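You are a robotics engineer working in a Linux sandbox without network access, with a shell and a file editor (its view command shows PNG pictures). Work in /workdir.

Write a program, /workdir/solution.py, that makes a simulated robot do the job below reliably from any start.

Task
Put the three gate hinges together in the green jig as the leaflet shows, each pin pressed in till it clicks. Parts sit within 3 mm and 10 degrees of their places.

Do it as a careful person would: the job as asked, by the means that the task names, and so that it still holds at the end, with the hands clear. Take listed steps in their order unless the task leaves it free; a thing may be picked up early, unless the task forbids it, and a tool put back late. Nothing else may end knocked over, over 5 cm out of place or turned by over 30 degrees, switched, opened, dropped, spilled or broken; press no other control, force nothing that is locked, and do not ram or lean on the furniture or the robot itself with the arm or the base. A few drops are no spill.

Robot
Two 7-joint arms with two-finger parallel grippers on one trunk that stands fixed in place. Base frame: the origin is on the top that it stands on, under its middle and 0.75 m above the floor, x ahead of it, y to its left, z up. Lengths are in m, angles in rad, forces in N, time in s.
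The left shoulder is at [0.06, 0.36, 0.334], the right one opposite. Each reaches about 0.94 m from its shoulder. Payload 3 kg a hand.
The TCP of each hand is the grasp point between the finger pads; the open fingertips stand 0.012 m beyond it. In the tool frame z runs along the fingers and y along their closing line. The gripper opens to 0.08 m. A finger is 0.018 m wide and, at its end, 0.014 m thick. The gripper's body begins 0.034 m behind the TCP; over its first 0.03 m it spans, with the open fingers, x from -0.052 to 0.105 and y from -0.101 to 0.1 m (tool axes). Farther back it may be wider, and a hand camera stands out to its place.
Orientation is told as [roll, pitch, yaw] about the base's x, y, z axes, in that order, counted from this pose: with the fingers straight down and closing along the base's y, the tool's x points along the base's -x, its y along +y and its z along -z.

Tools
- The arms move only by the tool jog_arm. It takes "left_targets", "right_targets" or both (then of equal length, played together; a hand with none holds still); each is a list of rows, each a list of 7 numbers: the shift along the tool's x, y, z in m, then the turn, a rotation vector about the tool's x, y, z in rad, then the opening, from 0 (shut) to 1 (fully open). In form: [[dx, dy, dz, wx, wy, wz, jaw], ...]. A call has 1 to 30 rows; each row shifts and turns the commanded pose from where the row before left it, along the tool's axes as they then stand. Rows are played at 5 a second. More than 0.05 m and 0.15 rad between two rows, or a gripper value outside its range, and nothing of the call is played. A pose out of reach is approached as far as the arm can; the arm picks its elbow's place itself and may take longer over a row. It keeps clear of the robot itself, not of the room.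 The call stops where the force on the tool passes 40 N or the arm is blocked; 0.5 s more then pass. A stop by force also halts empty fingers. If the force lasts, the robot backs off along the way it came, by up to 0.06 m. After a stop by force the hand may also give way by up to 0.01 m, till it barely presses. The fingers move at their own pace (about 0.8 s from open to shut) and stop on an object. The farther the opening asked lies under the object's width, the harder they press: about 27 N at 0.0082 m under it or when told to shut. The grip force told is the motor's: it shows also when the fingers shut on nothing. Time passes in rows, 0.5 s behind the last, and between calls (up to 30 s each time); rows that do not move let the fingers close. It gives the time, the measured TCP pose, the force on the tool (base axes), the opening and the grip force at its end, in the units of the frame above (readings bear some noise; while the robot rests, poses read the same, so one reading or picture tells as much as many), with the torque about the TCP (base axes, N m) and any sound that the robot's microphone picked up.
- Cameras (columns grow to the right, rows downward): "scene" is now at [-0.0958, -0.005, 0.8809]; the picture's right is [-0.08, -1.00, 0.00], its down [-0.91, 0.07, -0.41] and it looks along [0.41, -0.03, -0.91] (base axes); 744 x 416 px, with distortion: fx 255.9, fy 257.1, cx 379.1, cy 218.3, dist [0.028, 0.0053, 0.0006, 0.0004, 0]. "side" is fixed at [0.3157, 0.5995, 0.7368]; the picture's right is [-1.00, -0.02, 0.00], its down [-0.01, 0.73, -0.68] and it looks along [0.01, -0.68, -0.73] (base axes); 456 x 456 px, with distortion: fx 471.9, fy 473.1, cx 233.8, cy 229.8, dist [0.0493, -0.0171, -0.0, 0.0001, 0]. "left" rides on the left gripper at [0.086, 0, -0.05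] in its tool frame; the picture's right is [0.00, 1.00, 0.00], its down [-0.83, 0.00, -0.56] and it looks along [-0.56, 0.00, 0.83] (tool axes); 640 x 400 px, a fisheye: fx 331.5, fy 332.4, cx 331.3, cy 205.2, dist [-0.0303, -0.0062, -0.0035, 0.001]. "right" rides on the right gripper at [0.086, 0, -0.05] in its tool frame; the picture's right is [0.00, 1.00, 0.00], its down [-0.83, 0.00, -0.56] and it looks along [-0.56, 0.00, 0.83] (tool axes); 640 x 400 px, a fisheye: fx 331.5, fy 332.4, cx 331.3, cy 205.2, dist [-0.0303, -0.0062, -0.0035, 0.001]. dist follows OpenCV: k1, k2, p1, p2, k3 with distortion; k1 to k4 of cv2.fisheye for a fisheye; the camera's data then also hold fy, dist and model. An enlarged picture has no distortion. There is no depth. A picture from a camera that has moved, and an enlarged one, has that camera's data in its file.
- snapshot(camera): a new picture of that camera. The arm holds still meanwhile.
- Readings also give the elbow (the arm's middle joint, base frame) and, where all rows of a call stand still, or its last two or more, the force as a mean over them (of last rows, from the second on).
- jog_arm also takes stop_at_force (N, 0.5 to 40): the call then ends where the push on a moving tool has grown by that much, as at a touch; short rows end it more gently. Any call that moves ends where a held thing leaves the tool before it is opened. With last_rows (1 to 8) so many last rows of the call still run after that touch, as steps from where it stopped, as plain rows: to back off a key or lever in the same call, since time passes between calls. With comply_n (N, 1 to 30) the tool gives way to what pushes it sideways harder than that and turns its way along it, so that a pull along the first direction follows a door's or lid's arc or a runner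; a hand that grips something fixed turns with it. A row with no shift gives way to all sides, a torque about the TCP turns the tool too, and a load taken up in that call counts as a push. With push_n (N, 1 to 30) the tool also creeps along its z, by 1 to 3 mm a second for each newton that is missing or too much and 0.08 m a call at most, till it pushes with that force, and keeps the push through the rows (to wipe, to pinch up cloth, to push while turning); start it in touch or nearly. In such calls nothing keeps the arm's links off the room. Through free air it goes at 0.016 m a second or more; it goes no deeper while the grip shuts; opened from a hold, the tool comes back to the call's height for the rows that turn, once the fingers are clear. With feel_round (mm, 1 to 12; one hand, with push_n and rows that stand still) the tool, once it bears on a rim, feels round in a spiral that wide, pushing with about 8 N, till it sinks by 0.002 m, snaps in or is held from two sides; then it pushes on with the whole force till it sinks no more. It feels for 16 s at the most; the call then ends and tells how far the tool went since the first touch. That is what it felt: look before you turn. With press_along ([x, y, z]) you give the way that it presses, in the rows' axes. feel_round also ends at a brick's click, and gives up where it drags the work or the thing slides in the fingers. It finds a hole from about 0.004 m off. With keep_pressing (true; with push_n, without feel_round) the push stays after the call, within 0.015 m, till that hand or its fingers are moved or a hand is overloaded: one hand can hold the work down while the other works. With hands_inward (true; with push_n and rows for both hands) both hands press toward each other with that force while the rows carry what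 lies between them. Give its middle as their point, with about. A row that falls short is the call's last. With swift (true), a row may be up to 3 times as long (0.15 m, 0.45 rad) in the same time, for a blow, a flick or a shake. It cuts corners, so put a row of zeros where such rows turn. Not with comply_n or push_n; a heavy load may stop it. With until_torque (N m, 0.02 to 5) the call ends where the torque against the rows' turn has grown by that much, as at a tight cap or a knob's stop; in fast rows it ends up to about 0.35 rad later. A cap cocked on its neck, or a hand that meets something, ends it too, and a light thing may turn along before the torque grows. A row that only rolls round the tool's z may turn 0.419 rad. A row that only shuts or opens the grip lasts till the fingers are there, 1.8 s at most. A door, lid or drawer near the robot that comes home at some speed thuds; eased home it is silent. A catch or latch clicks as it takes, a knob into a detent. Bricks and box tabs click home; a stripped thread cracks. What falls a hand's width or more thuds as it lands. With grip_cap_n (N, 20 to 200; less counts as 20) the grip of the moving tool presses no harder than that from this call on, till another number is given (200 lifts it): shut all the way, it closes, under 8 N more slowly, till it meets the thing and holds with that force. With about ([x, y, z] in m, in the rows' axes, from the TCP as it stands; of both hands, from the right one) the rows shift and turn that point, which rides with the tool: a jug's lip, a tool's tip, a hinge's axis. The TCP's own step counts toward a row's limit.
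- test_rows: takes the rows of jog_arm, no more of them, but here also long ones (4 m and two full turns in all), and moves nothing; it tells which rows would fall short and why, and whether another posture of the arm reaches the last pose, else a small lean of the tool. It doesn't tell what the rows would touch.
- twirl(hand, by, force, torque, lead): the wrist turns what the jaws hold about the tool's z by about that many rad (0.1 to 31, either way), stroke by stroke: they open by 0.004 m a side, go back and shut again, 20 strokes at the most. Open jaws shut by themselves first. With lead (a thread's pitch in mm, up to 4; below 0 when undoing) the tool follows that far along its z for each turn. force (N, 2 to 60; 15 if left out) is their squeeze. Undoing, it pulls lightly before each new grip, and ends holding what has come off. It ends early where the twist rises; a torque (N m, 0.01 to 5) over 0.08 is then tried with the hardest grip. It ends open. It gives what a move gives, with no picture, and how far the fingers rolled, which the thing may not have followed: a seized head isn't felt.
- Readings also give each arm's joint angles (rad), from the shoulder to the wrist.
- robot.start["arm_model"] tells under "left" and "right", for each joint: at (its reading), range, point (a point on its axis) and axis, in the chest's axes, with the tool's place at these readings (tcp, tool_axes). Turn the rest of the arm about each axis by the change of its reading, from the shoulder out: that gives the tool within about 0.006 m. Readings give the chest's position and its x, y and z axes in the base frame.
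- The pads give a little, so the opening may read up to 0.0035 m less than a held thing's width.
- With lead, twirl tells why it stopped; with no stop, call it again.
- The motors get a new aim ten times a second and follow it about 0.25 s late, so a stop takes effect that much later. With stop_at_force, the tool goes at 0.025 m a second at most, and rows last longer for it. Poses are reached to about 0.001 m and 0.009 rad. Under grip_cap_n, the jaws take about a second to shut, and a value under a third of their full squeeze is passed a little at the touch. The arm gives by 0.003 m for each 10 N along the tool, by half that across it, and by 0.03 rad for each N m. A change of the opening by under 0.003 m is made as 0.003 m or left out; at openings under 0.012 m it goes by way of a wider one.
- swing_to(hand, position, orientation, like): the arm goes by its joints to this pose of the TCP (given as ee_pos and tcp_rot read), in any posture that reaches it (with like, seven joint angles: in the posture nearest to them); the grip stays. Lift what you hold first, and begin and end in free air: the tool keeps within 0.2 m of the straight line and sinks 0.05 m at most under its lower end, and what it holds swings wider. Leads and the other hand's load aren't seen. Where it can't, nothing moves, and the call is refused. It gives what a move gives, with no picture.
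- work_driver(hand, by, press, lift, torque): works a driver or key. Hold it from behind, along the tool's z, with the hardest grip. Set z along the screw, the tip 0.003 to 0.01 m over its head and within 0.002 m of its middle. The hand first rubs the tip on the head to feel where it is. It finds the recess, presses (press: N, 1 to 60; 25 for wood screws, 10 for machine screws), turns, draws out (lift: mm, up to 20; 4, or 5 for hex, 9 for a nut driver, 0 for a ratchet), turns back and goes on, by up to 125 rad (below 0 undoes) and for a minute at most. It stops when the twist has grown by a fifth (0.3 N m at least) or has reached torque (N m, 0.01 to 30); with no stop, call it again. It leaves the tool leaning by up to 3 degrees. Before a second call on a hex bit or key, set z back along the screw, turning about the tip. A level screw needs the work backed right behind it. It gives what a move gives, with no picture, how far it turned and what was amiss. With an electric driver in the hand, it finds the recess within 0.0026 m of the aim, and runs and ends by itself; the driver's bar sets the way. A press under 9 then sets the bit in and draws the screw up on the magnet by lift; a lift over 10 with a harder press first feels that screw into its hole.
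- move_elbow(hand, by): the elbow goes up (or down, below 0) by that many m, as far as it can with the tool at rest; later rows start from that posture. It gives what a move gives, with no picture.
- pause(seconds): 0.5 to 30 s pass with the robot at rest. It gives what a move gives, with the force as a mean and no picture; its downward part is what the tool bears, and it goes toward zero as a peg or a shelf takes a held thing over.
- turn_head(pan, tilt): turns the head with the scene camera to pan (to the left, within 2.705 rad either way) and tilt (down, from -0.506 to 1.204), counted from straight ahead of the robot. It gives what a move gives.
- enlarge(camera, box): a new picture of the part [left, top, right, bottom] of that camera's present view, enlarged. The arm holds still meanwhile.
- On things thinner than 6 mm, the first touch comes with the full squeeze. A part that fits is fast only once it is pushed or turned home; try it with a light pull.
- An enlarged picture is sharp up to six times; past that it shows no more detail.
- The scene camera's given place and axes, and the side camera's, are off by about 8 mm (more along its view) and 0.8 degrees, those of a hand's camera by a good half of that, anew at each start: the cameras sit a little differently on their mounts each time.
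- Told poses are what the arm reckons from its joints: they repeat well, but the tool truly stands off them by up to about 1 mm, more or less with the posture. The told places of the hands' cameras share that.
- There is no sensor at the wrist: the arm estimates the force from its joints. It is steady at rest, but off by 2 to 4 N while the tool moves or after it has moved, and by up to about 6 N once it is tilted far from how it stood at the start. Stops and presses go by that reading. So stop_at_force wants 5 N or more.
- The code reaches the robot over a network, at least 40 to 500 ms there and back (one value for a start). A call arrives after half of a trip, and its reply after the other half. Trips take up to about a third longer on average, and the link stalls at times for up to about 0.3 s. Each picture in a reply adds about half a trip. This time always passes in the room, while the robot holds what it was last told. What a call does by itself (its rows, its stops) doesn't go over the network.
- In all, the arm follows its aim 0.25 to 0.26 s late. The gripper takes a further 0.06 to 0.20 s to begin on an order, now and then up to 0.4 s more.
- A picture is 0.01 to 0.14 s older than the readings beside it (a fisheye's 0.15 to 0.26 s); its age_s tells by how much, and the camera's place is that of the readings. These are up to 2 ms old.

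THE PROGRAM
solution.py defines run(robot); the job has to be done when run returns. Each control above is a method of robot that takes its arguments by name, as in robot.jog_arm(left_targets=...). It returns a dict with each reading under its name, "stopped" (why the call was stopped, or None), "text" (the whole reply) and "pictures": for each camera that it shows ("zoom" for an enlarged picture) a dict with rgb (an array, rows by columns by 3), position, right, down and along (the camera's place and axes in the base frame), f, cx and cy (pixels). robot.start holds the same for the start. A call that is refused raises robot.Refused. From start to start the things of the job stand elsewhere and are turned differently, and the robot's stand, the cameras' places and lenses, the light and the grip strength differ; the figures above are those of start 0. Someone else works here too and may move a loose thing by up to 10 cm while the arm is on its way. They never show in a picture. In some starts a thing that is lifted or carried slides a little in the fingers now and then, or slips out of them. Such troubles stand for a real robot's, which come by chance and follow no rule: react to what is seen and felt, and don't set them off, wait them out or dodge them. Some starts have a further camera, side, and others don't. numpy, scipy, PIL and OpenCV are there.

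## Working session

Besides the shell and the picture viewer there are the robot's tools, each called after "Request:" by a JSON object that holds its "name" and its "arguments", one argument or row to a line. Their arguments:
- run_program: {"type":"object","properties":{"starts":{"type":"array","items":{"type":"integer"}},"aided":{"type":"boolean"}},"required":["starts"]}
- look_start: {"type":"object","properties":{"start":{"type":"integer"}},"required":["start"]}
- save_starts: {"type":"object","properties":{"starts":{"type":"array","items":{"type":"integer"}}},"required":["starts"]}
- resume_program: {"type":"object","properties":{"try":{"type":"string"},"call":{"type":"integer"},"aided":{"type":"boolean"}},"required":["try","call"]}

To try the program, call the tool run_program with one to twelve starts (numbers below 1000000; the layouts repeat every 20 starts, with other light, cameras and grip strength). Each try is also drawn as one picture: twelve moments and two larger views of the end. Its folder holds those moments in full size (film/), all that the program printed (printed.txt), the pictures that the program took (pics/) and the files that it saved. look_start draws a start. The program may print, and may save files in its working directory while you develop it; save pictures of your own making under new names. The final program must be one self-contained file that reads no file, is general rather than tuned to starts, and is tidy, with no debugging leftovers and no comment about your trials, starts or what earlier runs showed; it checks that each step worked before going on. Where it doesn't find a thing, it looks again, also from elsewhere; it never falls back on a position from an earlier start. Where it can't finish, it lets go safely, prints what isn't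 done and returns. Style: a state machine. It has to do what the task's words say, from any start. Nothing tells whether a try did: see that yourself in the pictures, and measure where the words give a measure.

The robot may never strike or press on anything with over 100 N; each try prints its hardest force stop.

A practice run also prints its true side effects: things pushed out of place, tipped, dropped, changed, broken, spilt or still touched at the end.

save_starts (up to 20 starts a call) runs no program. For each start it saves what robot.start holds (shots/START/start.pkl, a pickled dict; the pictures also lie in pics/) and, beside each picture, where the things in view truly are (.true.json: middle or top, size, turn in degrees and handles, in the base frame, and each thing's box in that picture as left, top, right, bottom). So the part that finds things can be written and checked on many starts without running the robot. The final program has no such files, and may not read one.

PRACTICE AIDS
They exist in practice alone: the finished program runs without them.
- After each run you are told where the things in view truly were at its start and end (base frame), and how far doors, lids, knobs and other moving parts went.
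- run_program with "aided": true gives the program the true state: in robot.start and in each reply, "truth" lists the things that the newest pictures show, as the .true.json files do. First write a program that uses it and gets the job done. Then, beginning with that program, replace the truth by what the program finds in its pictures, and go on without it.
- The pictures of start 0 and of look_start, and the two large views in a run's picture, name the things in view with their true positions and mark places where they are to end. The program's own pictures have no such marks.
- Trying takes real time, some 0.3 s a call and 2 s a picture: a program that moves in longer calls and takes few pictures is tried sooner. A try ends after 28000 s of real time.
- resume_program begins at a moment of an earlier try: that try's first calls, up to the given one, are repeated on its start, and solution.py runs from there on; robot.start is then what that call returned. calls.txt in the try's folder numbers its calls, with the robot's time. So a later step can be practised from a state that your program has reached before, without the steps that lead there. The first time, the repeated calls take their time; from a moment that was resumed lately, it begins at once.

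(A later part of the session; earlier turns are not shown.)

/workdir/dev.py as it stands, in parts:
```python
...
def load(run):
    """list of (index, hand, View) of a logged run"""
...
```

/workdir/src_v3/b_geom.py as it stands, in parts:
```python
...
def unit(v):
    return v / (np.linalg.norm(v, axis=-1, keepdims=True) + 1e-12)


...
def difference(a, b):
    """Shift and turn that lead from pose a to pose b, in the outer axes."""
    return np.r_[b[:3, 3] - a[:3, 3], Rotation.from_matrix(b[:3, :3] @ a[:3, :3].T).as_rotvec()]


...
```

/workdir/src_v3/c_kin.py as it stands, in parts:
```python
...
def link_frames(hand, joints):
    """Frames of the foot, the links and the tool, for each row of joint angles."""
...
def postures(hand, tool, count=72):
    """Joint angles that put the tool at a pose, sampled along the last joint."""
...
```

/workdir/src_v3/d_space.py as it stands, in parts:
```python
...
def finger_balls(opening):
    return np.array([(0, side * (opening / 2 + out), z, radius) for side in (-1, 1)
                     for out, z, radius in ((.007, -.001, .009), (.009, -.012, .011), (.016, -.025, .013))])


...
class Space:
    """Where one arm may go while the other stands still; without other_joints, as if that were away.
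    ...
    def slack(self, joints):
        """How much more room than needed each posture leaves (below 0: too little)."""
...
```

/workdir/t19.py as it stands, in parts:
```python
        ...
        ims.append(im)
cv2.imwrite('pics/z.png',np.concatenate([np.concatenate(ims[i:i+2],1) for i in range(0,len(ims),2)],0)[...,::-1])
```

View /workdir/runs/025_start66/film/08_318s.png

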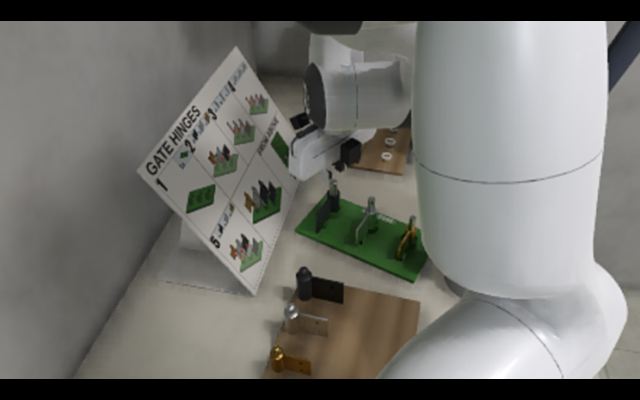

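```bash
cd /workdir && cat > t51.py <<'E'
import pickle,numpy as np,glob
out=[]
for f in sorted(glob.glob('runs/01[4-9]_*/log.pkl')+glob.glob('runs/02[0-9]_*/log.pkl')):
    try: L=pickle.load(open(f,'rb'))
    except Exception as e: continue
    prev=L[0][2]
    for n,(name,k,r) in enumerate(L):
        if name=='swing_to':
            h=k['hand']; o='left' if h=='right' else 'right'
            out.append(dict(run=f[5:-8],n=n,hand=h,q0=np.array(prev[h+'_joint angles']),other=np.array(prev[o+'_joint angles']),like=np.array(k['like']),q1=None if 'refused' in r else np.array(r[h+'_joint angles']),ref=r.get('refused'),stopped=r.get('stopped'),dt=r.get('time_s',0)-prev['time_s'],w=prev[h+'_gripper_width'],text=r.get('text','')[-200:]))
        if 'left_ee_pos' in r: prev=r
pickle.dump(out,open('swings.pkl','wb')); print(len(out))
E
python3 t51.py; cat > t52.py <<'E'
import pickle,numpy as np,glob
G={}; exec(compile(''.join(open(f).read() for f in sorted(glob.glob('src/[a-k]_*.py'))),'sol','exec'),G); globals().update(G)
np.set_printoptions(precision=2,suppress=True,linewidth=220)
S=pickle.load(open('swings.pkl','rb'))
ok=[s for s in S if s['q1'] is not None]
dq=np.array([np.abs(s['q1']-s['like']).max() for s in ok])
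print(len(S),len(ok),np.histogram(dq,[0,.03,.06,.1,.15,.2,.3,.5,1,9])[0])
for s,d in zip(ok,dq):
    if d>.17 or s['stopped']: print(s['run'],s['n'],s['hand'][0],'%.2f'%d,s['like'],s['q1']-s['like'],'len %.1f'%np.abs(s['like']-s['q0']).max(),(s['stopped'] or '')[40:70])
E
python3 t52.py
```

```text
4538
4538 4191 [2598  962  367  172   44   30   11    5    2]
015_start0 268 l 0.20 [ 1.22 -0.04 -0.04  2.7   0.01  0.47  1.84] [-0.2   0.    0.2   0.    0.01 -0.   -0.01] len 1.5 
015_start2 266 l 0.29 [ 1.08 -0.03  0.06  2.69  0.01  0.48  1.93] [-0.29 -0.    0.29  0.    0.02 -0.   -0.01] len 0.4 
016_start3 305 l 0.18 [ 0.37  0.03  0.17  2.77 -0.02  0.34 -0.06] [-0.18  0.    0.17 -0.   -0.02  0.    0.02] len 0.4 
016_start3 313 l 0.18 [ 0.29 -0.    0.1   2.75 -0.1   0.46  0.  ] [-0.18  0.    0.18 -0.   -0.    0.   -0.  ] len 0.3 
016_start4 27 r 0.18 [-1.58  0.13  2.52  2.8  -0.17  0.46 -3.13] [ 0.16  0.02 -0.18 -0.   -0.06  0.01  0.04] len 2.2 
016_start4 306 l 0.19 [ 0.42 -0.03  0.05  2.82  0.    0.35  0.44] [ 0.19  0.   -0.19  0.   -0.03 -0.    0.02] len 3.3 
016_start5 48 l 0.36 [ 0.38 -0.02  0.74  2.68  0.02  0.47 -0.95] [ 0.36  0.   -0.36 -0.   -0.01  0.    0.  ] len 1.6 
016_start6 44 l 0.19 [ 1.32  0.02  0.01  2.63 -0.    0.49 -2.1 ] [-0.19 -0.    0.19  0.   -0.01 -0.01  0.01] len 3.4 
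016_start6 214 r 0.19 [-0.43 -0.04  0.91  2.87  2.19 -0.3  -0.72] [-0.19 -0.01  0.19 -0.01  0.03  0.01 -0.03] len 0.7 
016_start7 72 r 0.20 [ 0.65  0.07  0.12  2.82 -0.04  0.25  0.99] [ 0.04  0.05  0.01 -0.07 -0.03  0.03 -0.2 ] len 1.6 t the tool; the commanded pose
016_start8 92 r 0.28 [ 0.54  0.   -0.02  2.89 -0.01  0.25 -2.68] [ 0.28  0.   -0.28 -0.    0.01  0.   -0.  ] len 0.5 
016_start9 44 l 0.18 [ 0.9   0.08 -0.08  2.56  0.01  0.51 -2.62] [-0.18  0.    0.18  0.   -0.02 -0.    0.01] len 3.7 
017_start25 60 l 0.60 [ 0.34 -0.02  0.79  2.68  0.02  0.47 -0.95] [ 0.6   0.   -0.6   0.   -0.02 -0.    0.02] len 1.3 
017_start29 61 l 0.18 [ 0.74  0.02  0.17  2.64 -0.01  0.48 -1.14] [ 0.18  0.   -0.18 -0.    0.    0.   -0.  ] len 1.5 
017_start31 61 l 0.33 [ 0.51  0.01  0.58  2.65 -0.02  0.48 -0.95] [ 0.33 -0.   -0.33  0.    0.01 -0.   -0.01] len 1.4 
017_start31 141 r 0.24 [ 0.73 -0.01  0.12  2.87  0.02  0.27 -2.93] [ 0.23 -0.   -0.24 -0.   -0.01  0.01  0.01] len 0.5 
017_start31 297 l 0.18 [ 0.22  0.01 -0.1   2.66 -0.25  0.36 -0.22] [-0.18  0.    0.18 -0.   -0.01  0.01  0.  ] len 0.3 
017_start31 311 l 0.23 [ 0.26 -0.04  0.04  2.88  0.01  0.31 -0.33] [ 0.22 -0.   -0.23  0.   -0.04 -0.    0.03] len 0.8 
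017_start31 321 l 0.24 [ 1.06 -0.03  0.06  2.63  0.    0.54  1.23] [-0.24 -0.    0.24 -0.    0.01  0.   -0.01] len 0.2 
017_start32 26 r 0.27 [ 1.37 -0.02 -0.42  2.69 -0.02  0.47 -3.26] [-0.27  0.    0.27  0.    0.02 -0.   -0.01] len 2.0 
017_start32 321 l 0.23 [ 0.24 -0.    0.23  2.79  0.    0.36  0.55] [-0.23  0.    0.23  0.   -0.   -0.    0.  ] len 3.5 
017_start33 322 l 0.30 [ 0.93 -0.05 -0.3   2.47  0.13  0.93  1.32] [-0.3   0.    0.3  -0.    0.02  0.   -0.02] len 1.1 
017_start34 26 r 1.02 [-0.55 -0.02  1.55  2.66  0.04  0.48 -3.26] [ 1.01  0.02 -1.02  0.   -0.03 -0.01  0.03] len 2.0 
017_start35 321 l 0.25 [-1.2   0.    0.76  2.91 -1.32  0.75  0.45] [ 0.25  0.   -0.25  0.   -0.01 -0.    0.  ] len 0.3 
017_start37 56 l 0.31 [ 1.17 -0.02 -0.21  2.69 -0.01  0.47 -2.81] [-0.31 -0.    0.31  0.    0.02 -0.   -0.02] len 3.9 
017_start37 346 l 0.27 [ 1.12  0.01 -0.14  2.25 -0.08  0.45  1.06] [-0.27 -0.    0.27 -0.   -0.    0.   -0.  ] len 0.6 
017_start38 55 l 0.17 [ 1.07  0.05 -0.11  2.6   0.01  0.49 -2.49] [-0.17  0.    0.17 -0.   -0.02  0.    0.01] len 3.6 
018_start40 32 r 0.29 [ 0.45 -0.04  0.5   2.71  0.04  0.47 -3.33] [ 0.28  0.   -0.29  0.   -0.02 -0.    0.01] len 2.2 
018_start40 250 r 0.28 [-0.19  0.02  0.57  2.78  1.67 -0.2  -0.1 ] [-0.28  0.01  0.28 -0.    0.01 -0.01 -0.02] len 0.4 
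018_start40 252 r 0.31 [ 0.05 -0.03  0.51  2.76  1.33 -0.15 -0.22] [-0.31  0.    0.31 -0.02  0.09  0.   -0.09] len 0.5 
018_start46 47 l 0.31 [ 1.29  0.02  0.04  2.63 -0.    0.49 -2.1 ] [-0.31  0.    0.3   0.   -0.01 -0.    0.01] len 3.3 
018_start46 246 r 0.20 [-0.59  0.04  0.66  2.7   2.37 -0.39  0.39] [ 0.2  -0.   -0.2  -0.    0.01  0.   -0.02] len 1.6 
018_start59 338 r 0.18 [ 0.78 -0.07 -0.74  2.53 -2.35 -0.26 -0.55] [-0.18  0.    0.16  0.02  0.08 -0.   -0.09] len 1.3 
018_start59 358 r 0.20 [ 1.17  0.05 -0.89  2.52 -2.35 -0.27 -0.95] [-0.19 -0.01  0.2  -0.   -0.03  0.    0.03] len 3.5 
018_start59 367 r 0.22 [ 0.09  0.05  0.3   2.84  1.46 -0.38  0.06] [ 0.22 -0.01 -0.22  0.01 -0.03  0.01  0.04] len 0.6 
018_start59 397 r 0.26 [ 0.78 -0.08 -0.74  2.54 -2.33 -0.27 -0.54] [-0.26  0.01  0.24  0.02  0.08 -0.01 -0.09] len 0.3 
022_start1 391 l 0.19 [ 0.3  -0.02 -0.19  2.89 -0.02  0.28 -0.5 ] [ 0.18 -0.   -0.19  0.   -0.02  0.    0.01] len 0.5 
022_start12 32 r 0.21 [ 1.09 -0.03 -0.12  2.7  -0.01  0.47 -3.26] [-0.2   0.    0.21  0.    0.02 -0.   -0.01] len 2.0 
022_start12 214 l 0.44 [ 1.02 -0.03 -0.48  2.78 -0.03  0.39  0.66] [-0.44  0.    0.44 -0.    0.03  0.   -0.03] len 0.5 
022_start12 496 l 0.37 [ 0.49  0.02 -0.04  2.32 -0.06  1.22 -0.11] [-0.37 -0.    0.37  0.   -0.01 -0.    0.  ] len 0.5 
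022_start2 32 r 0.50 [ 0.38 -0.    0.53  2.67  0.    0.48 -3.33] [ 0.5  0.  -0.5  0.   0.  -0.  -0. ] len 2.2 
022_start2 47 l 0.22 [ 0.42  0.02  0.62  2.64 -0.03  0.48 -2.36] [ 0.22 -0.   -0.22  0.    0.01 -0.   -0.01] len 3.3 
023_start63 424 l 0.23 [ 1.22 -0.02 -0.24  2.55  0.12  0.63  0.95] [ 0.23 -0.   -0.23  0.01 -0.01 -0.01  0.01] len 1.0 
023_start66 48 l 0.20 [ 1.32  0.02  0.01  2.63 -0.    0.49 -2.1 ] [-0.2   0.    0.2  -0.   -0.01 -0.    0.01] len 3.4 
023_start69 52 l 0.18 [ 0.72  0.02  0.18  2.64 -0.01  0.48 -1.14] [ 0.18 -0.   -0.18  0.    0.01 -0.01 -0.01] len 1.5 
023_start74 26 r 0.31 [ 0.5   0.    0.38  2.66 -0.    0.48 -1.27] [ 0.31 -0.   -0.31  0.    0.   -0.   -0.  ] len 1.6 
023_start74 32 r 0.92 [ 1.73  0.01 -0.75  2.65  0.02  0.48 -3.26] [-0.92 -0.    0.92  0.   -0.03 -0.    0.02] len 2.0 
023_start74 96 r 0.17 [ 0.78 -0.01  0.03  2.31  0.04  1.02 -1.28] [-0.17 -0.    0.17  0.   -0.   -0.   -0.  ] len 1.4 
023_start75 383 l 0.26 [ 0.19 -0.03 -0.61  2.62 -2.51  0.46 -1.74] [-0.26  0.    0.26 -0.   -0.01 -0.01  0.01] len 1.8 
023_start75 491 l 0.25 [0.54 0.04 0.46 2.12 0.26 1.32 0.6 ] [ 0.25 -0.   -0.25 -0.    0.01  0.01 -0.01] len 3.8 
023_start77 47 l 0.30 [ 1.16 -0.02 -0.2   2.69 -0.01  0.47 -2.81] [-0.29  0.    0.3  -0.    0.01  0.   -0.  ] len 3.9 
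023_start77 97 r 0.22 [ 0.86 -0.01 -0.03  2.29  0.01  1.03 -1.17] [-0.22  0.    0.22 -0.    0.    0.   -0.  ] len 1.3 
023_start77 359 l 0.36 [ 1.1   0.01 -0.13  2.25 -0.08  0.45  1.06] [-0.36 -0.    0.36  0.   -0.    0.   -0.  ] len 0.6 
023_start78 342 l 0.17 [ 0.59 -0.02 -0.11  2.81 -0.01  0.35  0.46] [-0.17 -0.    0.17 -0.    0.02  0.   -0.02] len 0.9 
023_start78 352 l 0.22 [ 0.53 -0.04 -0.28  2.36  0.14  1.23  0.28] [-0.22  0.    0.22 -0.    0.01  0.01 -0.01] len 0.7 
023_start79 154 r 0.23 [ 1.1   0.01 -0.35  2.32 -1.05  0.12 -0.57] [-0.23 -0.    0.23  0.    0.    0.   -0.  ] len 0.3 
023_start79 399 l 0.21 [ 0.37 -0.05  0.32  1.83  0.32  1.64  0.41] [ 0.21  0.   -0.2  -0.   -0.01  0.    0.01] len 0.4 
024_start63 111 l 0.20 [ 1.63  0.01 -0.63  2.24 -2.76 -0.11  0.05] [-0.2  -0.    0.19 -0.    0.03 -0.01 -0.04] len 0.9 
024_start63 365 l 0.17 [ 0.4  -0.   -0.01  2.75 -0.1   0.46 -0.01] [-0.17 -0.    0.17  0.   -0.01 -0.    0.01] len 0.2 
024_start81 434 l 0.31 [ 0.26 -0.02 -0.21  2.79  0.21  0.34  0.1 ] [ 0.31 -0.   -0.31  0.   -0.02 -0.    0.02] len 0.8 
024_start81 480 l 0.19 [ 0.47 -0.01  0.02  2.8   0.    0.35  0.39] [ 0.18  0.   -0.19 -0.    0.01  0.   -0.01] len 2.1 
025_start101 347 l 0.24 [ 0.47 -0.01  0.02  2.8   0.    0.35  0.39] [ 0.24 -0.   -0.24 -0.   -0.01  0.    0.01] len 2.1 
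025_start103 360 l 0.17 [ 0.37  0.03  0.16  2.78 -0.01  0.34 -0.06] [-0.17  0.01  0.17 -0.   -0.02  0.    0.01] len 1.4 
025_start104 351 l 0.67 [-0.28  0.02  0.73  2.32 -0.08  1.24 -0.11] [ 0.67 -0.01 -0.67  0.    0.01  0.   -0.01] len 0.8 
025_start113 128 l 0.82 [ 1.23 -0.18 -1.32  2.73 -2.75 -0.28  1.21] [ 0.34  0.31 -0.17  0.04  0.43 -0.18 -0.82] len 0.8  the tool; the commanded pose 
025_start117 47 l 0.31 [ 1.18 -0.02 -0.22  2.69 -0.01  0.47 -2.81] [-0.3   0.    0.31  0.    0.01 -0.   -0.  ] len 3.9 
025_start66 48 l 0.23 [ 1.32  0.02  0.01  2.63 -0.    0.49 -2.1 ] [-0.23  0.    0.22  0.   -0.01 -0.    0.  ] len 3.4 
025_start66 242 r 1.02 [ 0.09 -0.4  -0.3   2.75 -1.52 -0.05 -0.23] [ 0.19  0.06  0.17 -0.41  0.92  1.02 -0.22] len 1.6 ool passed its limit at 102 N 
```

```bash
cd /workdir && cat > t53.py <<'E'
import pickle,numpy as np,glob
G={}; exec(compile(''.join(open(f).read() for f in sorted(glob.glob('src/[a-k]_*.py'))),'sol','exec'),G); globals().update(G)
np.set_printoptions(precision=3,suppress=True,linewidth=220)
a=np.array([0.021,-0.452,-0.017,2.004,-0.007,1.546,0.003]); b=np.array([0.085,-0.395,-0.299,2.749,-1.52,-0.048,-0.23]); c=np.array([0.274,-0.333,-0.124,2.34,-0.597,0.976,-0.452])
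T=link_frames('right',b)[0,8]
for s in np.arange(1,3.6,.2):
    q=a+s*(c-a); print('%.1f'%s,q,difference(T,link_frames('right',q)[0,8]))
P=postures('right',T,144)
u=unit(c-a); d=np.linalg.norm((P-a)-((P-a)@u)[:,None]*u,axis=1)
for i in np.argsort(d)[:3]: print(P[i],d[i])
other=np.array([0.721,0.293,0.401,2.314,-0.223,0.56,-2.44])
print(Space('right',other,[],finger_balls(.037)).slack(np.linspace(a,b,12)))
S=pickle.load(open('swings.pkl','rb'))
ok=[s for s in S if s['q1'] is not None and not s['stopped']]
X=np.array([np.abs(s['q1']-s['q0']).max() for s in ok]); dt=np.array([s['dt'] for s in ok])
L=np.array([np.linalg.norm(np.diff(link_frames(s['hand'],np.linspace(s['q0'],s['q1'],12))[:,8,:3,3],axis=0),axis=1).sum() for s in ok])
import matplotlib; matplotlib.use('Agg'); import matplotlib.pyplot as plt
f,ax=plt.subplots(1,2,figsize=(12,5)); ax[0].scatter(X,dt,c=L,s=3); ax[0].set_ylim(0,10); ax[1].scatter(L,dt,c=X,s=3); ax[1].set_ylim(0,10); f.savefig('pics/z.png')
E
python3 t53.py
```

```text
1.0 [ 0.274 -0.333 -0.124  2.34  -0.597  0.976 -0.452] [ 0.049 -0.011  0.087 -0.038  0.346 -0.677]
1.2 [ 0.325 -0.309 -0.145  2.407 -0.715  0.862 -0.543] [ 0.053  0.008  0.057 -0.172  0.323 -0.472]
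1.4 [ 0.375 -0.285 -0.167  2.474 -0.833  0.748 -0.634] [ 0.052  0.033  0.026 -0.299  0.307 -0.25 ]
1.6 [ 0.426 -0.262 -0.188  2.542 -0.951  0.634 -0.725] [ 0.042  0.062 -0.006 -0.417  0.295 -0.013]
1.8 [ 0.476 -0.238 -0.21   2.609 -1.069  0.52  -0.816] [ 0.024  0.093 -0.04  -0.522  0.285  0.236]
2.0 [ 0.527 -0.214 -0.231  2.676 -1.187  0.406 -0.907] [-0.005  0.123 -0.074 -0.611  0.276  0.497]
2.2 [ 0.578 -0.19  -0.252  2.743 -1.305  0.292 -0.998] [-0.044  0.151 -0.107 -0.683  0.266  0.768]
2.4 [ 0.628 -0.166 -0.274  2.81  -1.423  0.178 -1.089] [-0.093  0.175 -0.138 -0.734  0.254  1.048]
2.6 [ 0.679 -0.143 -0.295  2.878 -1.541  0.064 -1.18 ] [-0.15   0.191 -0.164 -0.759  0.238  1.334]
2.8 [ 0.729 -0.119 -0.317  2.945 -1.659 -0.05  -1.271] [-0.215  0.199 -0.185 -0.755  0.217  1.623]
3.0 [ 0.78  -0.095 -0.338  3.012 -1.777 -0.164 -1.362] [-0.284  0.197 -0.198 -0.717  0.189  1.913]
3.2 [ 0.831 -0.071 -0.359  3.079 -1.895 -0.278 -1.453] [-0.355  0.185 -0.201 -0.64   0.154  2.199]
3.4 [ 0.881 -0.047 -0.381  3.146 -2.013 -0.392 -1.544] [-0.423  0.163 -0.195 -0.517  0.11   2.475]
[-0.2   -0.408  0.007  2.848 -1.029 -0.154 -0.645] 1.026810165882155
[-0.198 -0.411  0.012  2.857 -0.983 -0.155 -0.685] 1.0279812344325907
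[-0.2   -0.405  0.001  2.839 -1.074 -0.153 -0.605] 1.0283295397461751
[0.126 0.139 0.151 0.156 0.148 0.141 0.133 0.124 0.113 0.096 0.079 0.062]Traceback (most recent call last):
  File "/workdir/t53.py", line 17, in <module>
    import matplotlib; matplotlib.use('Agg'); import matplotlib.pyplot as plt
    ^^^^^^^^^^^^^^^^^
ModuleNotFoundError: No module named 'matplotlib'
```

```bash
cd /workdir && cat > t54.py <<'E'
import pickle,numpy as np,glob,cv2
G={}; exec(compile(''.join(open(f).read() for f in sorted(glob.glob('src/[a-k]_*.py'))),'sol','exec'),G); globals().update(G)
np.set_printoptions(precision=2,suppress=True,linewidth=220)
S=pickle.load(open('swings.pkl','rb'))
ok=[s for p,s in zip(S,S[1:]) if s['q1'] is not None and not s['stopped'] and p['run']==s['run'] and p['n']==s['n']-1 and p['hand']==s['hand'] and p['q1'] is not None]
X=np.array([np.abs(s['q1']-s['q0']).max() for s in ok]); dt=np.array([s['dt'] for s in ok])
runs=np.array([s['run'] for s in ok])
V=[]
for s in ok:
    fr=link_frames(s['hand'],np.linspace(s['q0'],s['q1'],24))[:,8]
    V.append((np.linalg.norm(np.diff(fr[:,:3,3],axis=0),axis=1).sum(), np.linalg.norm(np.diff(fr[:,:3,3],axis=0),axis=1).max()*23))
V=np.array(V)
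img=np.full((500,1200,3),255,np.uint8)
for x,v,t in zip(X,V,dt):
    cv2.circle(img,(int(x*130),int(500-t*70)),1,(255,0,0),-1); cv2.circle(img,(600+int(v[0]*500),int(500-t*70)),1,(0,0,255),-1)
cv2.imwrite('pics/z.png',img); print(len(ok))
import collections; print(collections.Counter((s['ref'] or '')[:90] for s in S))
E
python3 t54.py
```

```text
1469
Counter({'': 4191, 'it found no way there; nothing moved': 347})
```

View /workdir/pics/z.png

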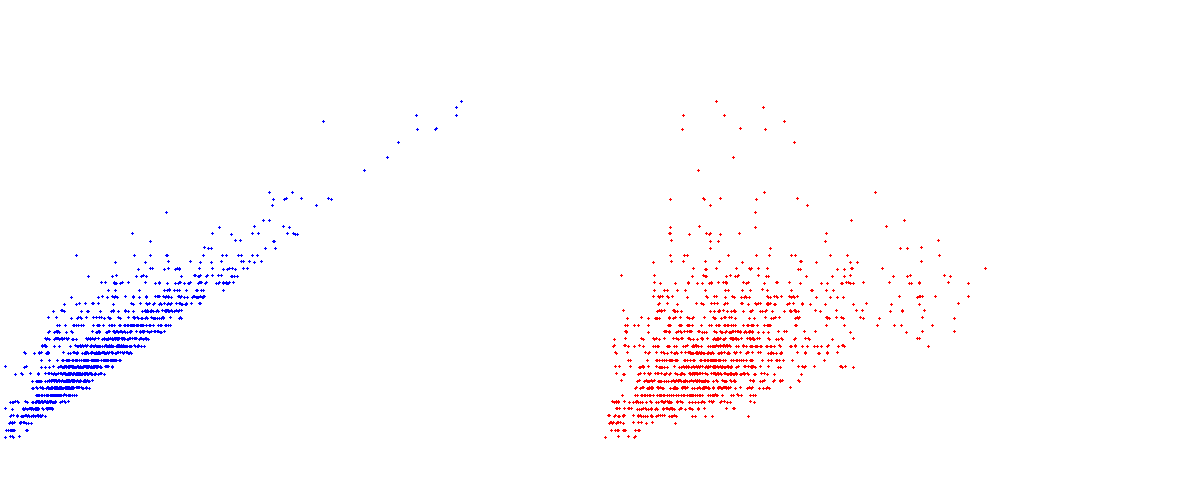

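```bash
cd /workdir && cat >> t54.py <<'E'
from scipy.optimize import least_squares
def model(p): return np.maximum(p[0]*X,p[1]*V[:,1])+p[2]
for col in (0,1):
    f=lambda p: np.maximum(p[0]*X,p[1]*V[:,col])+p[2]-dt
    r=least_squares(f,[1.3,2.5,1],loss='soft_l1',f_scale=.1); res=-f(r.x)
    for u in set(runs): res[runs==u]-=np.median(res[runs==u])
    print(r.x,np.percentile(res,[1,10,50,90,95,99,100]))
for i in np.argsort(-res)[:30]:
    s=ok[i]; way=np.linspace(s['q0'],s['q1'],25); P=link_frames(s['hand'],way)[:,8,:3,3]
    sl=Space(s['hand'],s['other'],[],finger_balls(s['w'])).slack(way)
    print(s['run'],s['n'],s['hand'][0],'res %.2f dt %.1f X %.2f L %.2f stray %.2f slack %.3f'%(res[i],dt[i],X[i],V[i,0],np.linalg.norm(P-np.linspace(P[0],P[-1],25),axis=1).max(),sl.min()),s['q0'],s['q1'])
print(collections.Counter(s['run'] for s in S if s['ref']))
E
python3 t54.py
```

```text
1469
Counter({'': 4191, 'it found no way there; nothing moved': 347})
[1.33 2.75 1.02] [-0.35 -0.14  0.    0.37  0.65  0.88  1.71]
[1.33 2.45 1.03] [-0.32 -0.14  0.    0.4   0.68  0.88  1.72]
025_start66 243 r res 1.72 dt 3.5 X 0.59 L 0.17 stray 0.02 slack 0.120 [ 0.27 -0.33 -0.12  2.34 -0.6   0.98 -0.45] [ 0.02 -0.45 -0.02  2.   -0.01  1.54  0.01]
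025_start66 110 l res 1.45 dt 3.8 X 1.02 L 0.14 stray 0.04 slack 0.015 [ 1.44 -0.07 -0.52  2.87 -1.3  -0.09  0.86] [ 0.87  0.21  0.5   2.63 -0.3   0.35  0.28]
018_start46 260 r res 1.10 dt 4.1 X 1.28 L 0.31 stray 0.05 slack 0.022 [-0.53  0.06  0.65  2.86  2.26 -0.21 -0.23] [ 0.29 -0.33  0.48  2.91  1.71  0.26 -1.51]
017_start34 107 r res 1.02 dt 3.7 X 1.16 L 0.45 stray 0.05 slack 0.016 [ 0.73 -0.12  0.04  2.33 -0.12  0.63 -0.21] [ 0.63  1.04  0.93  1.51 -0.9   1.06 -1.36]
016_start5 90 r res 1.01 dt 3.3 X 1.06 L 0.49 stray 0.06 slack 0.017 [ 0.48 -0.03  0.59  1.69 -0.19  1.63 -0.38] [ 0.63  1.03  0.92  1.52 -0.91  1.06 -1.35]
022_start2 321 l res 1.00 dt 2.6 X 0.43 L 0.25 stray 0.02 slack 0.120 [ 0.72 -0.3  -0.24  1.97  0.18  1.61  0.01] [ 0.28 -0.45 -0.28  2.    0.01  1.55 -0.01]
023_start66 607 l res 0.98 dt 3.4 X 1.12 L 0.43 stray 0.03 slack 0.018 [0.88 0.1  0.06 2.25 0.09 1.52 0.74] [0.87 0.9  0.55 1.13 0.01 1.16 1.61]
018_start40 253 r res 0.97 dt 3.0 X 0.83 L 0.26 stray 0.02 slack 0.065 [-0.26 -0.03  0.83  2.74  1.42 -0.15 -0.31] [ 0.58 -0.13  0.35  2.72  0.65 -0.06 -0.49]
017_start35 295 l res 0.93 dt 3.1 X 0.81 L 0.29 stray 0.06 slack 0.102 [-1.6   0.7   1.37  2.59 -1.1   0.42  0.15] [-0.96  0.31  0.56  2.44 -1.18  0.77  0.24]
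025_start103 280 l res 0.93 dt 3.1 X 0.95 L 0.35 stray 0.04 slack 0.048 [ 0.61  0.67  0.55  1.62 -0.52  0.6  -0.84] [ 0.67  0.18  0.59  2.56  0.07  0.39 -1.34]
025_start113 461 l res 0.92 dt 3.2 X 1.08 L 0.41 stray 0.05 slack 0.013 [ 0.62 -0.14 -0.21  2.83 -0.22  0.09  0.9 ] [ 1.41  0.18 -0.09  2.4   0.02  0.56  1.99]
015_start0 267 l res 0.90 dt 3.1 X 0.78 L 0.36 stray 0.03 slack 0.091 [ 0.22  0.03  0.04  2.63 -0.22  0.37 -0.02] [ 1.   -0.2  -0.07  2.58 -0.04  0.32  0.29]
017_start27 205 l res 0.89 dt 3.1 X 0.88 L 0.25 stray 0.02 slack 0.075 [ 1.16  0.55 -0.15  1.82 -0.14  0.84  0.2 ] [ 0.93 -0.02 -0.13  2.7  -0.02  0.46  0.29]
016_start3 281 l res 0.89 dt 2.7 X 0.41 L 0.22 stray 0.02 slack 0.037 [ 0.26  0.02  0.41  2.44  0.16  0.64 -0.34] [ 0.12  0.    0.25  2.85 -0.    0.29 -0.25]
017_start39 338 l res 0.89 dt 2.9 X 0.55 L 0.28 stray 0.02 slack 0.125 [ 0.56 -0.33  0.04  2.08  0.02  1.37  0.33] [ 0.   -0.45 -0.    2.    0.    1.55 -0.  ]
022_start2 137 l res 0.88 dt 2.7 X 0.63 L 0.22 stray 0.02 slack 0.039 [ 0.77  0.27  0.39  1.9   0.14  0.68 -0.05] [ 1.18  0.9   0.03  1.27 -0.03  0.97 -0.1 ]
016_start6 236 l res 0.88 dt 3.1 X 0.99 L 0.50 stray 0.06 slack 0.009 [ 0.5  -0.1   0.51  1.78  0.08  1.45 -0.35] [ 0.75  0.84  0.62  1.8  -0.05  0.45 -1.22]
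022_start4 138 l res 0.88 dt 2.8 X 0.76 L 0.40 stray 0.03 slack 0.012 [ 0.73  0.11  0.15  1.87  0.07  1.61 -0.14] [1.03 0.87 0.36 1.19 0.   1.11 0.27]
024_start87 224 l res 0.87 dt 3.1 X 0.88 L 0.25 stray 0.02 slack 0.075 [ 1.19  0.55 -0.17  1.82 -0.12  0.84  0.15] [ 0.81 -0.01 -0.02  2.7   0.02  0.45  0.26]
022_start1 325 r res 0.87 dt 2.7 X 0.68 L 0.26 stray 0.01 slack 0.096 [ 0.77  0.4   0.36  1.92 -0.29  0.56 -1.43] [ 0.69  0.09  0.44  2.6  -0.09  0.47 -1.32]
024_start63 175 r res 0.86 dt 2.7 X 0.49 L 0.15 stray 0.02 slack 0.053 [-0.29  0.44  1.18  2.27 -0.66  0.89 -2.77] [-0.79  0.53  1.33  2.67 -1.05  0.6  -3.17]
024_start87 167 l res 0.85 dt 3.2 X 0.90 L 0.50 stray 0.06 slack 0.013 [ 0.77 -0.12  0.19  1.69  0.12  1.57 -0.02] [ 1.27  0.78 -0.05  1.51  0.05  0.86 -0.11]
025_start101 166 l res 0.85 dt 2.3 X 0.44 L 0.18 stray 0.01 slack 0.120 [ 0.8  -0.48 -0.67  2.02  0.18  1.57 -0.11] [ 0.78 -0.34 -0.23  2.1  -0.02  1.35 -0.18]
015_start0 311 l res 0.84 dt 2.7 X 0.48 L 0.24 stray 0.02 slack 0.013 [ 1.08 -0.2  -0.62  2.68  0.14  0.5   1.57] [ 1.57  0.26 -0.62  2.25  0.25  0.7   1.98]
024_start87 281 l res 0.84 dt 2.5 X 0.45 L 0.16 stray 0.01 slack 0.021 [ 0.76  0.4   0.39  2.18 -0.18  0.47 -0.61] [ 0.81  0.82  0.54  1.73 -0.24  0.57 -0.99]
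025_start103 144 r res 0.84 dt 2.9 X 0.87 L 0.40 stray 0.05 slack 0.018 [ 0.53 -0.07  0.36  2.2  -0.14  1.44 -0.18] [ 0.6   0.75  0.77  1.87 -0.71  0.82 -1.05]
022_start1 315 r res 0.83 dt 3.3 X 1.16 L 0.51 stray 0.06 slack 0.012 [ 0.51 -0.05  0.56  1.67 -0.14  1.62 -0.45] [ 0.77  0.99  0.76  1.43 -0.74  1.02 -1.61]
018_start46 275 l res 0.83 dt 3.5 X 1.03 L 0.50 stray 0.06 slack 0.012 [ 0.5  -0.1   0.51  1.78  0.09  1.43 -0.34] [ 0.78  0.82  0.59  1.83  0.01  0.4  -1.2 ]
022_start12 367 l res 0.82 dt 2.1 X 0.20 L 0.16 stray 0.01 slack 0.014 [ 0.09 -0.01 -0.4   2.82 -0.24  0.19 -0.31] [ 0.29 -0.06 -0.21  2.94 -0.06  0.26 -0.3 ]
023_start75 443 l res 0.81 dt 2.6 X 0.67 L 0.19 stray 0.05 slack 0.052 [-1.2   0.61  1.31  2.5  -1.85  1.44  0.73] [-1.86  1.21  1.52  2.79 -1.61  1.15  0.76]
Counter({'018_start59': 63, '023_start75': 58, '018_start55': 48, '025_start66': 35, '017_start35': 27, '017_start34': 18, '018_start46': 16, '023_start63': 13, '025_start103': 12, '024_start63': 11, '016_start3': 10, '016_start8': 5, '016_start10': 4, '016_start5': 3, '016_start6': 3, '017_start25': 3, '017_start37': 3, '018_start40': 3, '025_start88': 3, '016_start4': 2, '017_start39': 2, '023_start79': 2, '017_start33': 1, '023_start66': 1, '025_start104': 1})
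```

```bash
cd /workdir && cat > t55.py <<'E'
import pickle,numpy as np,glob,cv2
G={}; exec(compile(''.join(open(f).read() for f in sorted(glob.glob('src/[a-k]_*.py'))),'sol','exec'),G); globals().update(G)
np.set_printoptions(precision=2,suppress=True,linewidth=220)
S=pickle.load(open('swings.pkl','rb'))
for s in S:
    if s['ref'] and s['run'] in('025_start66','025_start103','025_start88','025_start104','024_start63','023_start79'):
        way=np.linspace(s['q0'],s['like'],25); P=link_frames(s['hand'],way)[:,8,:3,3]
        sl=Space(s['hand'],s['other'],[],finger_balls(s['w'])).slack(way)
        print(s['run'][4:],s['n'],s['hand'][0],'stray %.2f sink %.3f slack %.3f'%(np.linalg.norm(P-np.linspace(P[0],P[-1],25),axis=1).max(),min(P[0,2],P[-1,2])-P[:,2].min(),sl.min()),s['q0'],s['like'],P[-1])
E
python3 t55.py
```

```text
start79 151 r stray 0.07 sink 0.000 slack 0.068 [ 0.76  0.26  0.35  2.   -0.3   0.43 -1.38] [ 1.39 -0.2  -0.93  2.58 -1.69 -0.13  0.12] [ 0.42 -0.04  0.27]
start79 153 r stray 0.04 sink 0.000 slack 0.081 [ 0.92  0.11 -0.03  2.2  -0.78  0.24 -0.87] [ 1.39 -0.2  -0.93  2.58 -1.69 -0.13  0.12] [ 0.42 -0.04  0.27]
start63 98 l stray 0.04 sink 0.000 slack 0.020 [-0.89  1.16  1.56  2.43 -2.23  0.49 -0.87] [-0.94  1.16  1.5   2.92 -1.54  1.15 -1.27] [0.21 0.11 0.1 ]
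start63 100 l stray 0.02 sink 0.000 slack 0.020 [-0.9   1.12  1.54  2.59 -2.    0.68 -0.98] [-0.94  1.16  1.5   2.92 -1.54  1.15 -1.27] [0.21 0.11 0.1 ]
start63 102 l stray 0.01 sink 0.000 slack 0.020 [-0.92  1.11  1.52  2.69 -1.85  0.81 -1.07] [-0.94  1.16  1.5   2.92 -1.54  1.15 -1.27] [0.21 0.11 0.1 ]
start63 104 l stray 0.01 sink 0.000 slack 0.020 [-0.92  1.11  1.52  2.75 -1.76  0.89 -1.13] [-0.94  1.16  1.5   2.92 -1.54  1.15 -1.27] [0.21 0.11 0.1 ]
start63 105 l stray 0.01 sink 0.000 slack 0.019 [-0.92  1.11  1.52  2.75 -1.76  0.89 -1.13] [-0.98  1.51  1.45  2.92 -1.68  1.49 -1.28] [0.21 0.11 0.1 ]
start63 107 l stray 0.00 sink 0.000 slack 0.019 [-0.93  1.19  1.5   2.81 -1.72  1.04 -1.17] [-0.98  1.51  1.45  2.92 -1.68  1.49 -1.28] [0.21 0.11 0.1 ]
start63 108 l stray 0.00 sink 0.000 slack 0.038 [-0.93  1.19  1.5   2.81 -1.72  1.04 -1.17] [-0.95  1.33  1.48  2.84 -1.71  1.21 -1.21] [0.26 0.08 0.11]
start63 121 l stray 0.10 sink 0.000 slack 0.017 [ 1.82  0.34 -0.95  2.56 -2.5  -0.47  0.22] [ 1.33  0.25 -0.03  2.52  0.01  0.39 -0.36] [ 0.18 -0.08  0.08]
start63 122 l stray 0.01 sink 0.002 slack 0.017 [ 1.82  0.34 -0.95  2.56 -2.5  -0.47  0.22] [ 1.66  0.31 -0.64  2.55 -1.66 -0.18  0.02] [ 0.2  -0.04  0.09]
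start63 124 l stray 0.08 sink 0.000 slack 0.037 [ 1.75  0.33 -0.84  2.55 -2.32 -0.39  0.19] [ 1.33  0.25 -0.03  2.52  0.01  0.39 -0.36] [ 0.18 -0.08  0.08]
start63 126 l stray 0.04 sink 0.000 slack 0.045 [ 1.57  0.29 -0.54  2.55 -1.53 -0.13 -0.05] [ 1.33  0.25 -0.03  2.52  0.01  0.39 -0.36] [ 0.18 -0.08  0.08]
start103 96 l stray 0.15 sink 0.008 slack 0.038 [-0.38 -0.19  1.65  2.14 -0.91  1.66 -0.36] [-1.3   1.15  1.56  2.85 -1.52  1.09 -1.18] [0.33 0.16 0.12]
start103 98 l stray 0.09 sink 0.024 slack 0.021 [-0.69  0.23  1.63  2.37 -1.1   1.46 -0.62] [-1.39  1.28  1.55  2.91 -1.58  1.03 -1.25] [0.32 0.14 0.14]
start103 100 l stray 0.05 sink 0.025 slack 0.021 [-0.88  0.56  1.6   2.52 -1.26  1.37 -0.8 ] [-1.39  1.28  1.55  2.91 -1.58  1.03 -1.25] [0.32 0.14 0.14]
start103 102 l stray 0.02 sink 0.014 slack 0.021 [-1.05  0.75  1.58  2.66 -1.34  1.22 -0.95] [-1.39  1.28  1.55  2.91 -1.58  1.03 -1.25] [0.32 0.14 0.14]
start103 104 l stray 0.01 sink 0.003 slack 0.021 [-1.14  0.87  1.57  2.72 -1.4   1.16 -1.03] [-1.39  1.28  1.55  2.91 -1.58  1.03 -1.25] [0.32 0.14 0.14]
start103 106 l stray 0.01 sink 0.000 slack 0.021 [-1.22  1.02  1.57  2.78 -1.47  1.13 -1.1 ] [-1.39  1.28  1.55  2.91 -1.58  1.03 -1.25] [0.32 0.14 0.14]
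start103 108 l stray 0.01 sink 0.000 slack 0.019 [-1.11  1.24  1.58  2.75 -1.59  1.25 -1.24] [-0.98  1.53  1.45  2.92 -1.68  1.5  -1.28] [0.21 0.11 0.1 ]
start103 110 l stray 0.00 sink 0.000 slack 0.019 [-1.06  1.32  1.53  2.81 -1.62  1.32 -1.25] [-0.98  1.53  1.45  2.92 -1.68  1.5  -1.28] [0.21 0.11 0.1 ]
start103 123 l stray 0.10 sink 0.000 slack 0.016 [ 1.81  0.34 -0.95  2.56 -2.48 -0.47  0.21] [ 1.32  0.25 -0.02  2.52  0.01  0.38 -0.36] [ 0.18 -0.08  0.08]
start103 124 l stray 0.01 sink 0.002 slack 0.016 [ 1.81  0.34 -0.95  2.56 -2.48 -0.47  0.21] [ 1.65  0.31 -0.64  2.55 -1.65 -0.19  0.02] [ 0.21 -0.04  0.09]
start103 126 l stray 0.08 sink 0.000 slack 0.036 [ 1.75  0.33 -0.84  2.55 -2.31 -0.39  0.19] [ 1.32  0.25 -0.02  2.52  0.01  0.38 -0.36] [ 0.18 -0.08  0.08]
start103 128 l stray 0.04 sink 0.000 slack 0.045 [ 1.57  0.3  -0.54  2.53 -1.61 -0.13  0.04] [ 1.32  0.25 -0.02  2.52  0.01  0.38 -0.36] [ 0.18 -0.08  0.08]
start104 110 r stray 0.04 sink 0.000 slack 0.015 [ 1.48  0.07 -0.76  2.57 -1.21 -0.03 -1.7 ] [ 1.86  0.4  -1.05  2.61 -2.25 -0.47 -2.19] [ 0.21 -0.11  0.08]
start66 107 l stray 0.04 sink 0.004 slack 0.021 [ 2.38  0.35 -1.27  2.72 -2.3  -0.45  0.79] [ 1.5  -0.08 -0.58  2.87 -1.26 -0.08  0.82] [0.19 0.01 0.15]
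start66 269 r stray 0.15 sink 0.000 slack 0.013 [-0.41  0.15  1.36  2.94  1.48 -0.3   0.18] [-0.74 -0.21  1.68  2.76 -1.33 -0.44  1.18] [0.19 0.04 0.16]
start66 271 r stray 0.14 sink 0.000 slack 0.016 [-0.55  0.05  1.5   2.88  0.62 -0.34  0.46] [-0.82 -0.31  1.76  2.71 -2.06 -0.47  1.44] [ 0.16 -0.07  0.12]
start66 272 r stray 0.02 sink 0.000 slack 0.029 [-0.55  0.05  1.5   2.88  0.62 -0.34  0.46] [-0.61 -0.08  1.56  2.82 -0.29 -0.39  0.81] [0.31 0.05 0.2 ]
start66 274 r stray 0.11 sink 0.000 slack 0.016 [-0.53 -0.01  1.47  2.86  0.27 -0.35  0.62] [-0.82 -0.31  1.76  2.71 -2.06 -0.47  1.44] [ 0.16 -0.07  0.12]
start66 276 r stray 0.06 sink 0.000 slack 0.016 [-0.6  -0.09  1.55  2.82 -0.41 -0.39  0.83] [-0.82 -0.31  1.76  2.71 -2.06 -0.47  1.44] [ 0.16 -0.07  0.12]
start66 278 r stray 0.03 sink 0.000 slack 0.015 [-0.66 -0.13  1.62  2.8  -0.82 -0.4   0.96] [-0.82 -0.31  1.76  2.71 -2.06 -0.47  1.44] [ 0.16 -0.07  0.12]
start66 347 l stray 0.05 sink 0.000 slack 0.011 [-0.53  0.37  1.2   2.65  2.33 -0.49 -2.34] [-0.32 -0.27  1.6   2.55  1.9  -0.39 -2.83] [0.35 0.02 0.26]
start66 349 l stray 0.02 sink 0.000 slack 0.015 [-0.49  0.18  1.37  2.62  2.15 -0.47 -2.47] [-0.32 -0.27  1.6   2.55  1.9  -0.39 -2.83] [0.35 0.02 0.26]
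start66 351 l stray 0.01 sink 0.000 slack 0.025 [-0.36  0.02  1.36  2.59  2.11 -0.43 -2.62] [-0.32 -0.27  1.6   2.55  1.9  -0.39 -2.83] [0.35 0.02 0.26]
start66 354 l stray 0.12 sink 0.000 slack 0.017 [-0.32 -0.21  1.61  2.56  1.81 -0.45 -2.76] [-0.19  0.57  1.51  2.59 -0.9   0.74 -3.54] [ 0.12 -0.06  0.14]
start66 368 l stray 0.01 sink 0.000 slack 0.022 [-1.1   0.6   1.82  2.82 -1.14  0.53  0.09] [-1.28  0.62  1.63  2.91 -1.21  0.68  0.88] [0.3  0.17 0.1 ]
start66 369 l stray 0.00 sink 0.000 slack 0.036 [-1.1   0.6   1.82  2.82 -1.14  0.53  0.09] [-1.16  0.61  1.76  2.85 -1.16  0.58  0.35] [0.29 0.09 0.15]
start66 371 l stray 0.01 sink 0.000 slack 0.022 [-1.11  0.61  1.8   2.83 -1.14  0.55  0.15] [-1.28  0.62  1.63  2.91 -1.21  0.68  0.88] [0.3  0.17 0.1 ]
start66 372 l stray 0.00 sink 0.000 slack 0.035 [-1.11  0.61  1.8   2.83 -1.14  0.55  0.15] [-1.17  0.61  1.75  2.85 -1.16  0.59  0.38] [0.29 0.09 0.14]
start66 373 l stray 0.01 sink 0.000 slack 0.030 [-1.11  0.61  1.8   2.83 -1.14  0.55  0.15] [-1.27  1.23  1.53  2.88 -1.52  1.23  0.99] [0.3  0.17 0.11]
start66 374 l stray 0.00 sink 0.000 slack 0.038 [-1.11  0.61  1.8   2.83 -1.14  0.55  0.15] [-1.17  0.81  1.71  2.85 -1.27  0.77  0.43] [0.3  0.1  0.15]
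start66 376 l stray 0.01 sink 0.000 slack 0.030 [-1.13  0.67  1.77  2.83 -1.18  0.6   0.22] [-1.27  1.23  1.53  2.88 -1.52  1.23  0.99] [0.3  0.17 0.11]
start66 377 l stray 0.00 sink 0.000 slack 0.037 [-1.13  0.67  1.77  2.83 -1.18  0.6   0.22] [-1.17  0.84  1.7   2.85 -1.28  0.8   0.46] [0.3  0.1  0.15]
start66 379 l stray 0.15 sink 0.000 slack 0.022 [ 0.14  0.2   0.91  2.59 -1.27  0.61  0.57] [ 1.86 -0.62 -1.51  2.91 -1.21  0.68  0.88] [0.3  0.17 0.1 ]
start66 381 l stray 0.08 sink 0.000 slack 0.022 [ 0.7  -0.08  0.11  2.69 -1.25  0.63  0.67] [ 1.86 -0.62 -1.51  2.91 -1.21  0.68  0.88] [0.3  0.17 0.1 ]
start66 383 l stray 0.04 sink 0.000 slack 0.022 [ 1.02 -0.25 -0.36  2.76 -1.22  0.64  0.72] [ 1.86 -0.62 -1.51  2.91 -1.21  0.68  0.88] [0.3  0.17 0.1 ]
start66 385 l stray 0.02 sink 0.000 slack 0.022 [ 1.22 -0.34 -0.64  2.81 -1.21  0.63  0.76] [ 1.86 -0.62 -1.51  2.91 -1.21  0.68  0.88] [0.3  0.17 0.1 ]
start66 387 l stray 0.01 sink 0.000 slack 0.022 [ 1.42 -0.41 -0.9   2.83 -1.23  0.65  0.81] [ 1.86 -0.62 -1.51  2.91 -1.21  0.68  0.88] [0.3  0.17 0.1 ]
start66 389 l stray 0.01 sink 0.000 slack 0.022 [ 1.51 -0.44 -1.04  2.86 -1.18  0.62  0.81] [ 1.86 -0.62 -1.51  2.91 -1.21  0.68  0.88] [0.3  0.17 0.1 ]
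start66 391 l stray 0.01 sink 0.000 slack 0.022 [ 1.59 -0.46 -1.15  2.87 -1.16  0.61  0.81] [ 1.86 -0.62 -1.51  2.91 -1.21  0.68  0.88] [0.3  0.17 0.1 ]
start66 393 l stray 0.00 sink 0.000 slack 0.022 [ 1.67 -0.49 -1.25  2.89 -1.16  0.61  0.82] [ 1.86 -0.62 -1.51  2.91 -1.21  0.68  0.88] [0.3  0.17 0.1 ]
start66 394 l stray 0.02 sink 0.000 slack 0.027 [ 1.67 -0.49 -1.25  2.89 -1.16  0.61  0.82] [ 1.87 -1.23 -1.61  2.88 -1.52  1.23  0.99] [0.3  0.17 0.11]
start66 395 l stray 0.00 sink 0.000 slack 0.027 [ 1.67 -0.49 -1.25  2.89 -1.16  0.61  0.82] [ 1.74 -0.74 -1.37  2.89 -1.28  0.81  0.88] [0.33 0.17 0.14]
start66 400 l stray 0.04 sink 0.000 slack 0.014 [-0.76  1.35  2.03  2.83 -1.9   1.5   1.35] [-1.3   1.63  1.48  2.88 -1.68  1.61  0.99] [0.3  0.17 0.11]
start66 401 l stray 0.01 sink 0.000 slack 0.038 [-0.76  1.35  2.03  2.83 -1.9   1.5   1.35] [-0.94  1.44  1.85  2.84 -1.82  1.54  1.23] [0.32 0.06 0.23]
start66 405 l stray 0.03 sink 0.000 slack 0.033 [-0.76  1.35  2.03  2.83 -1.9   1.5   1.35] [-1.28  0.84  1.53  2.86 -1.14  0.81  1.79] [0.3  0.17 0.1 ]
start66 406 l stray 0.00 sink 0.000 slack 0.039 [-0.76  1.35  2.03  2.83 -1.9   1.5   1.35] [-0.93  1.18  1.86  2.84 -1.65  1.27  1.49] [0.28 0.04 0.21]
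start66 408 l stray 0.03 sink 0.000 slack 0.033 [-0.81  1.28  2.    2.83 -1.83  1.42  1.4 ] [-1.28  0.84  1.53  2.86 -1.14  0.81  1.79] [0.3  0.17 0.1 ]
start66 409 l stray 0.00 sink 0.000 slack 0.039 [-0.81  1.28  2.    2.83 -1.83  1.42  1.4 ] [-0.95  1.16  1.84  2.84 -1.61  1.24  1.51] [0.28 0.05 0.2 ]
start88 154 r stray 0.09 sink 0.018 slack 0.078 [ 1.92 -0.29 -1.05  2.24 -0.26  1.   -1.24] [ 1.72  0.3  -1.76  2.66  1.1   1.68 -3.3 ] [ 0.35 -0.21  0.21]
start88 156 r stray 0.04 sink 0.020 slack 0.078 [ 1.76 -0.07 -1.19  2.38  0.21  1.23 -1.94] [ 1.72  0.3  -1.76  2.66  1.1   1.68 -3.3 ] [ 0.35 -0.21  0.21]
start88 158 r stray 0.02 sink 0.006 slack 0.078 [ 1.68  0.01 -1.3   2.47  0.46  1.36 -2.33] [ 1.72  0.3  -1.76  2.66  1.1   1.68 -3.3 ] [ 0.35 -0.21  0.21]
```

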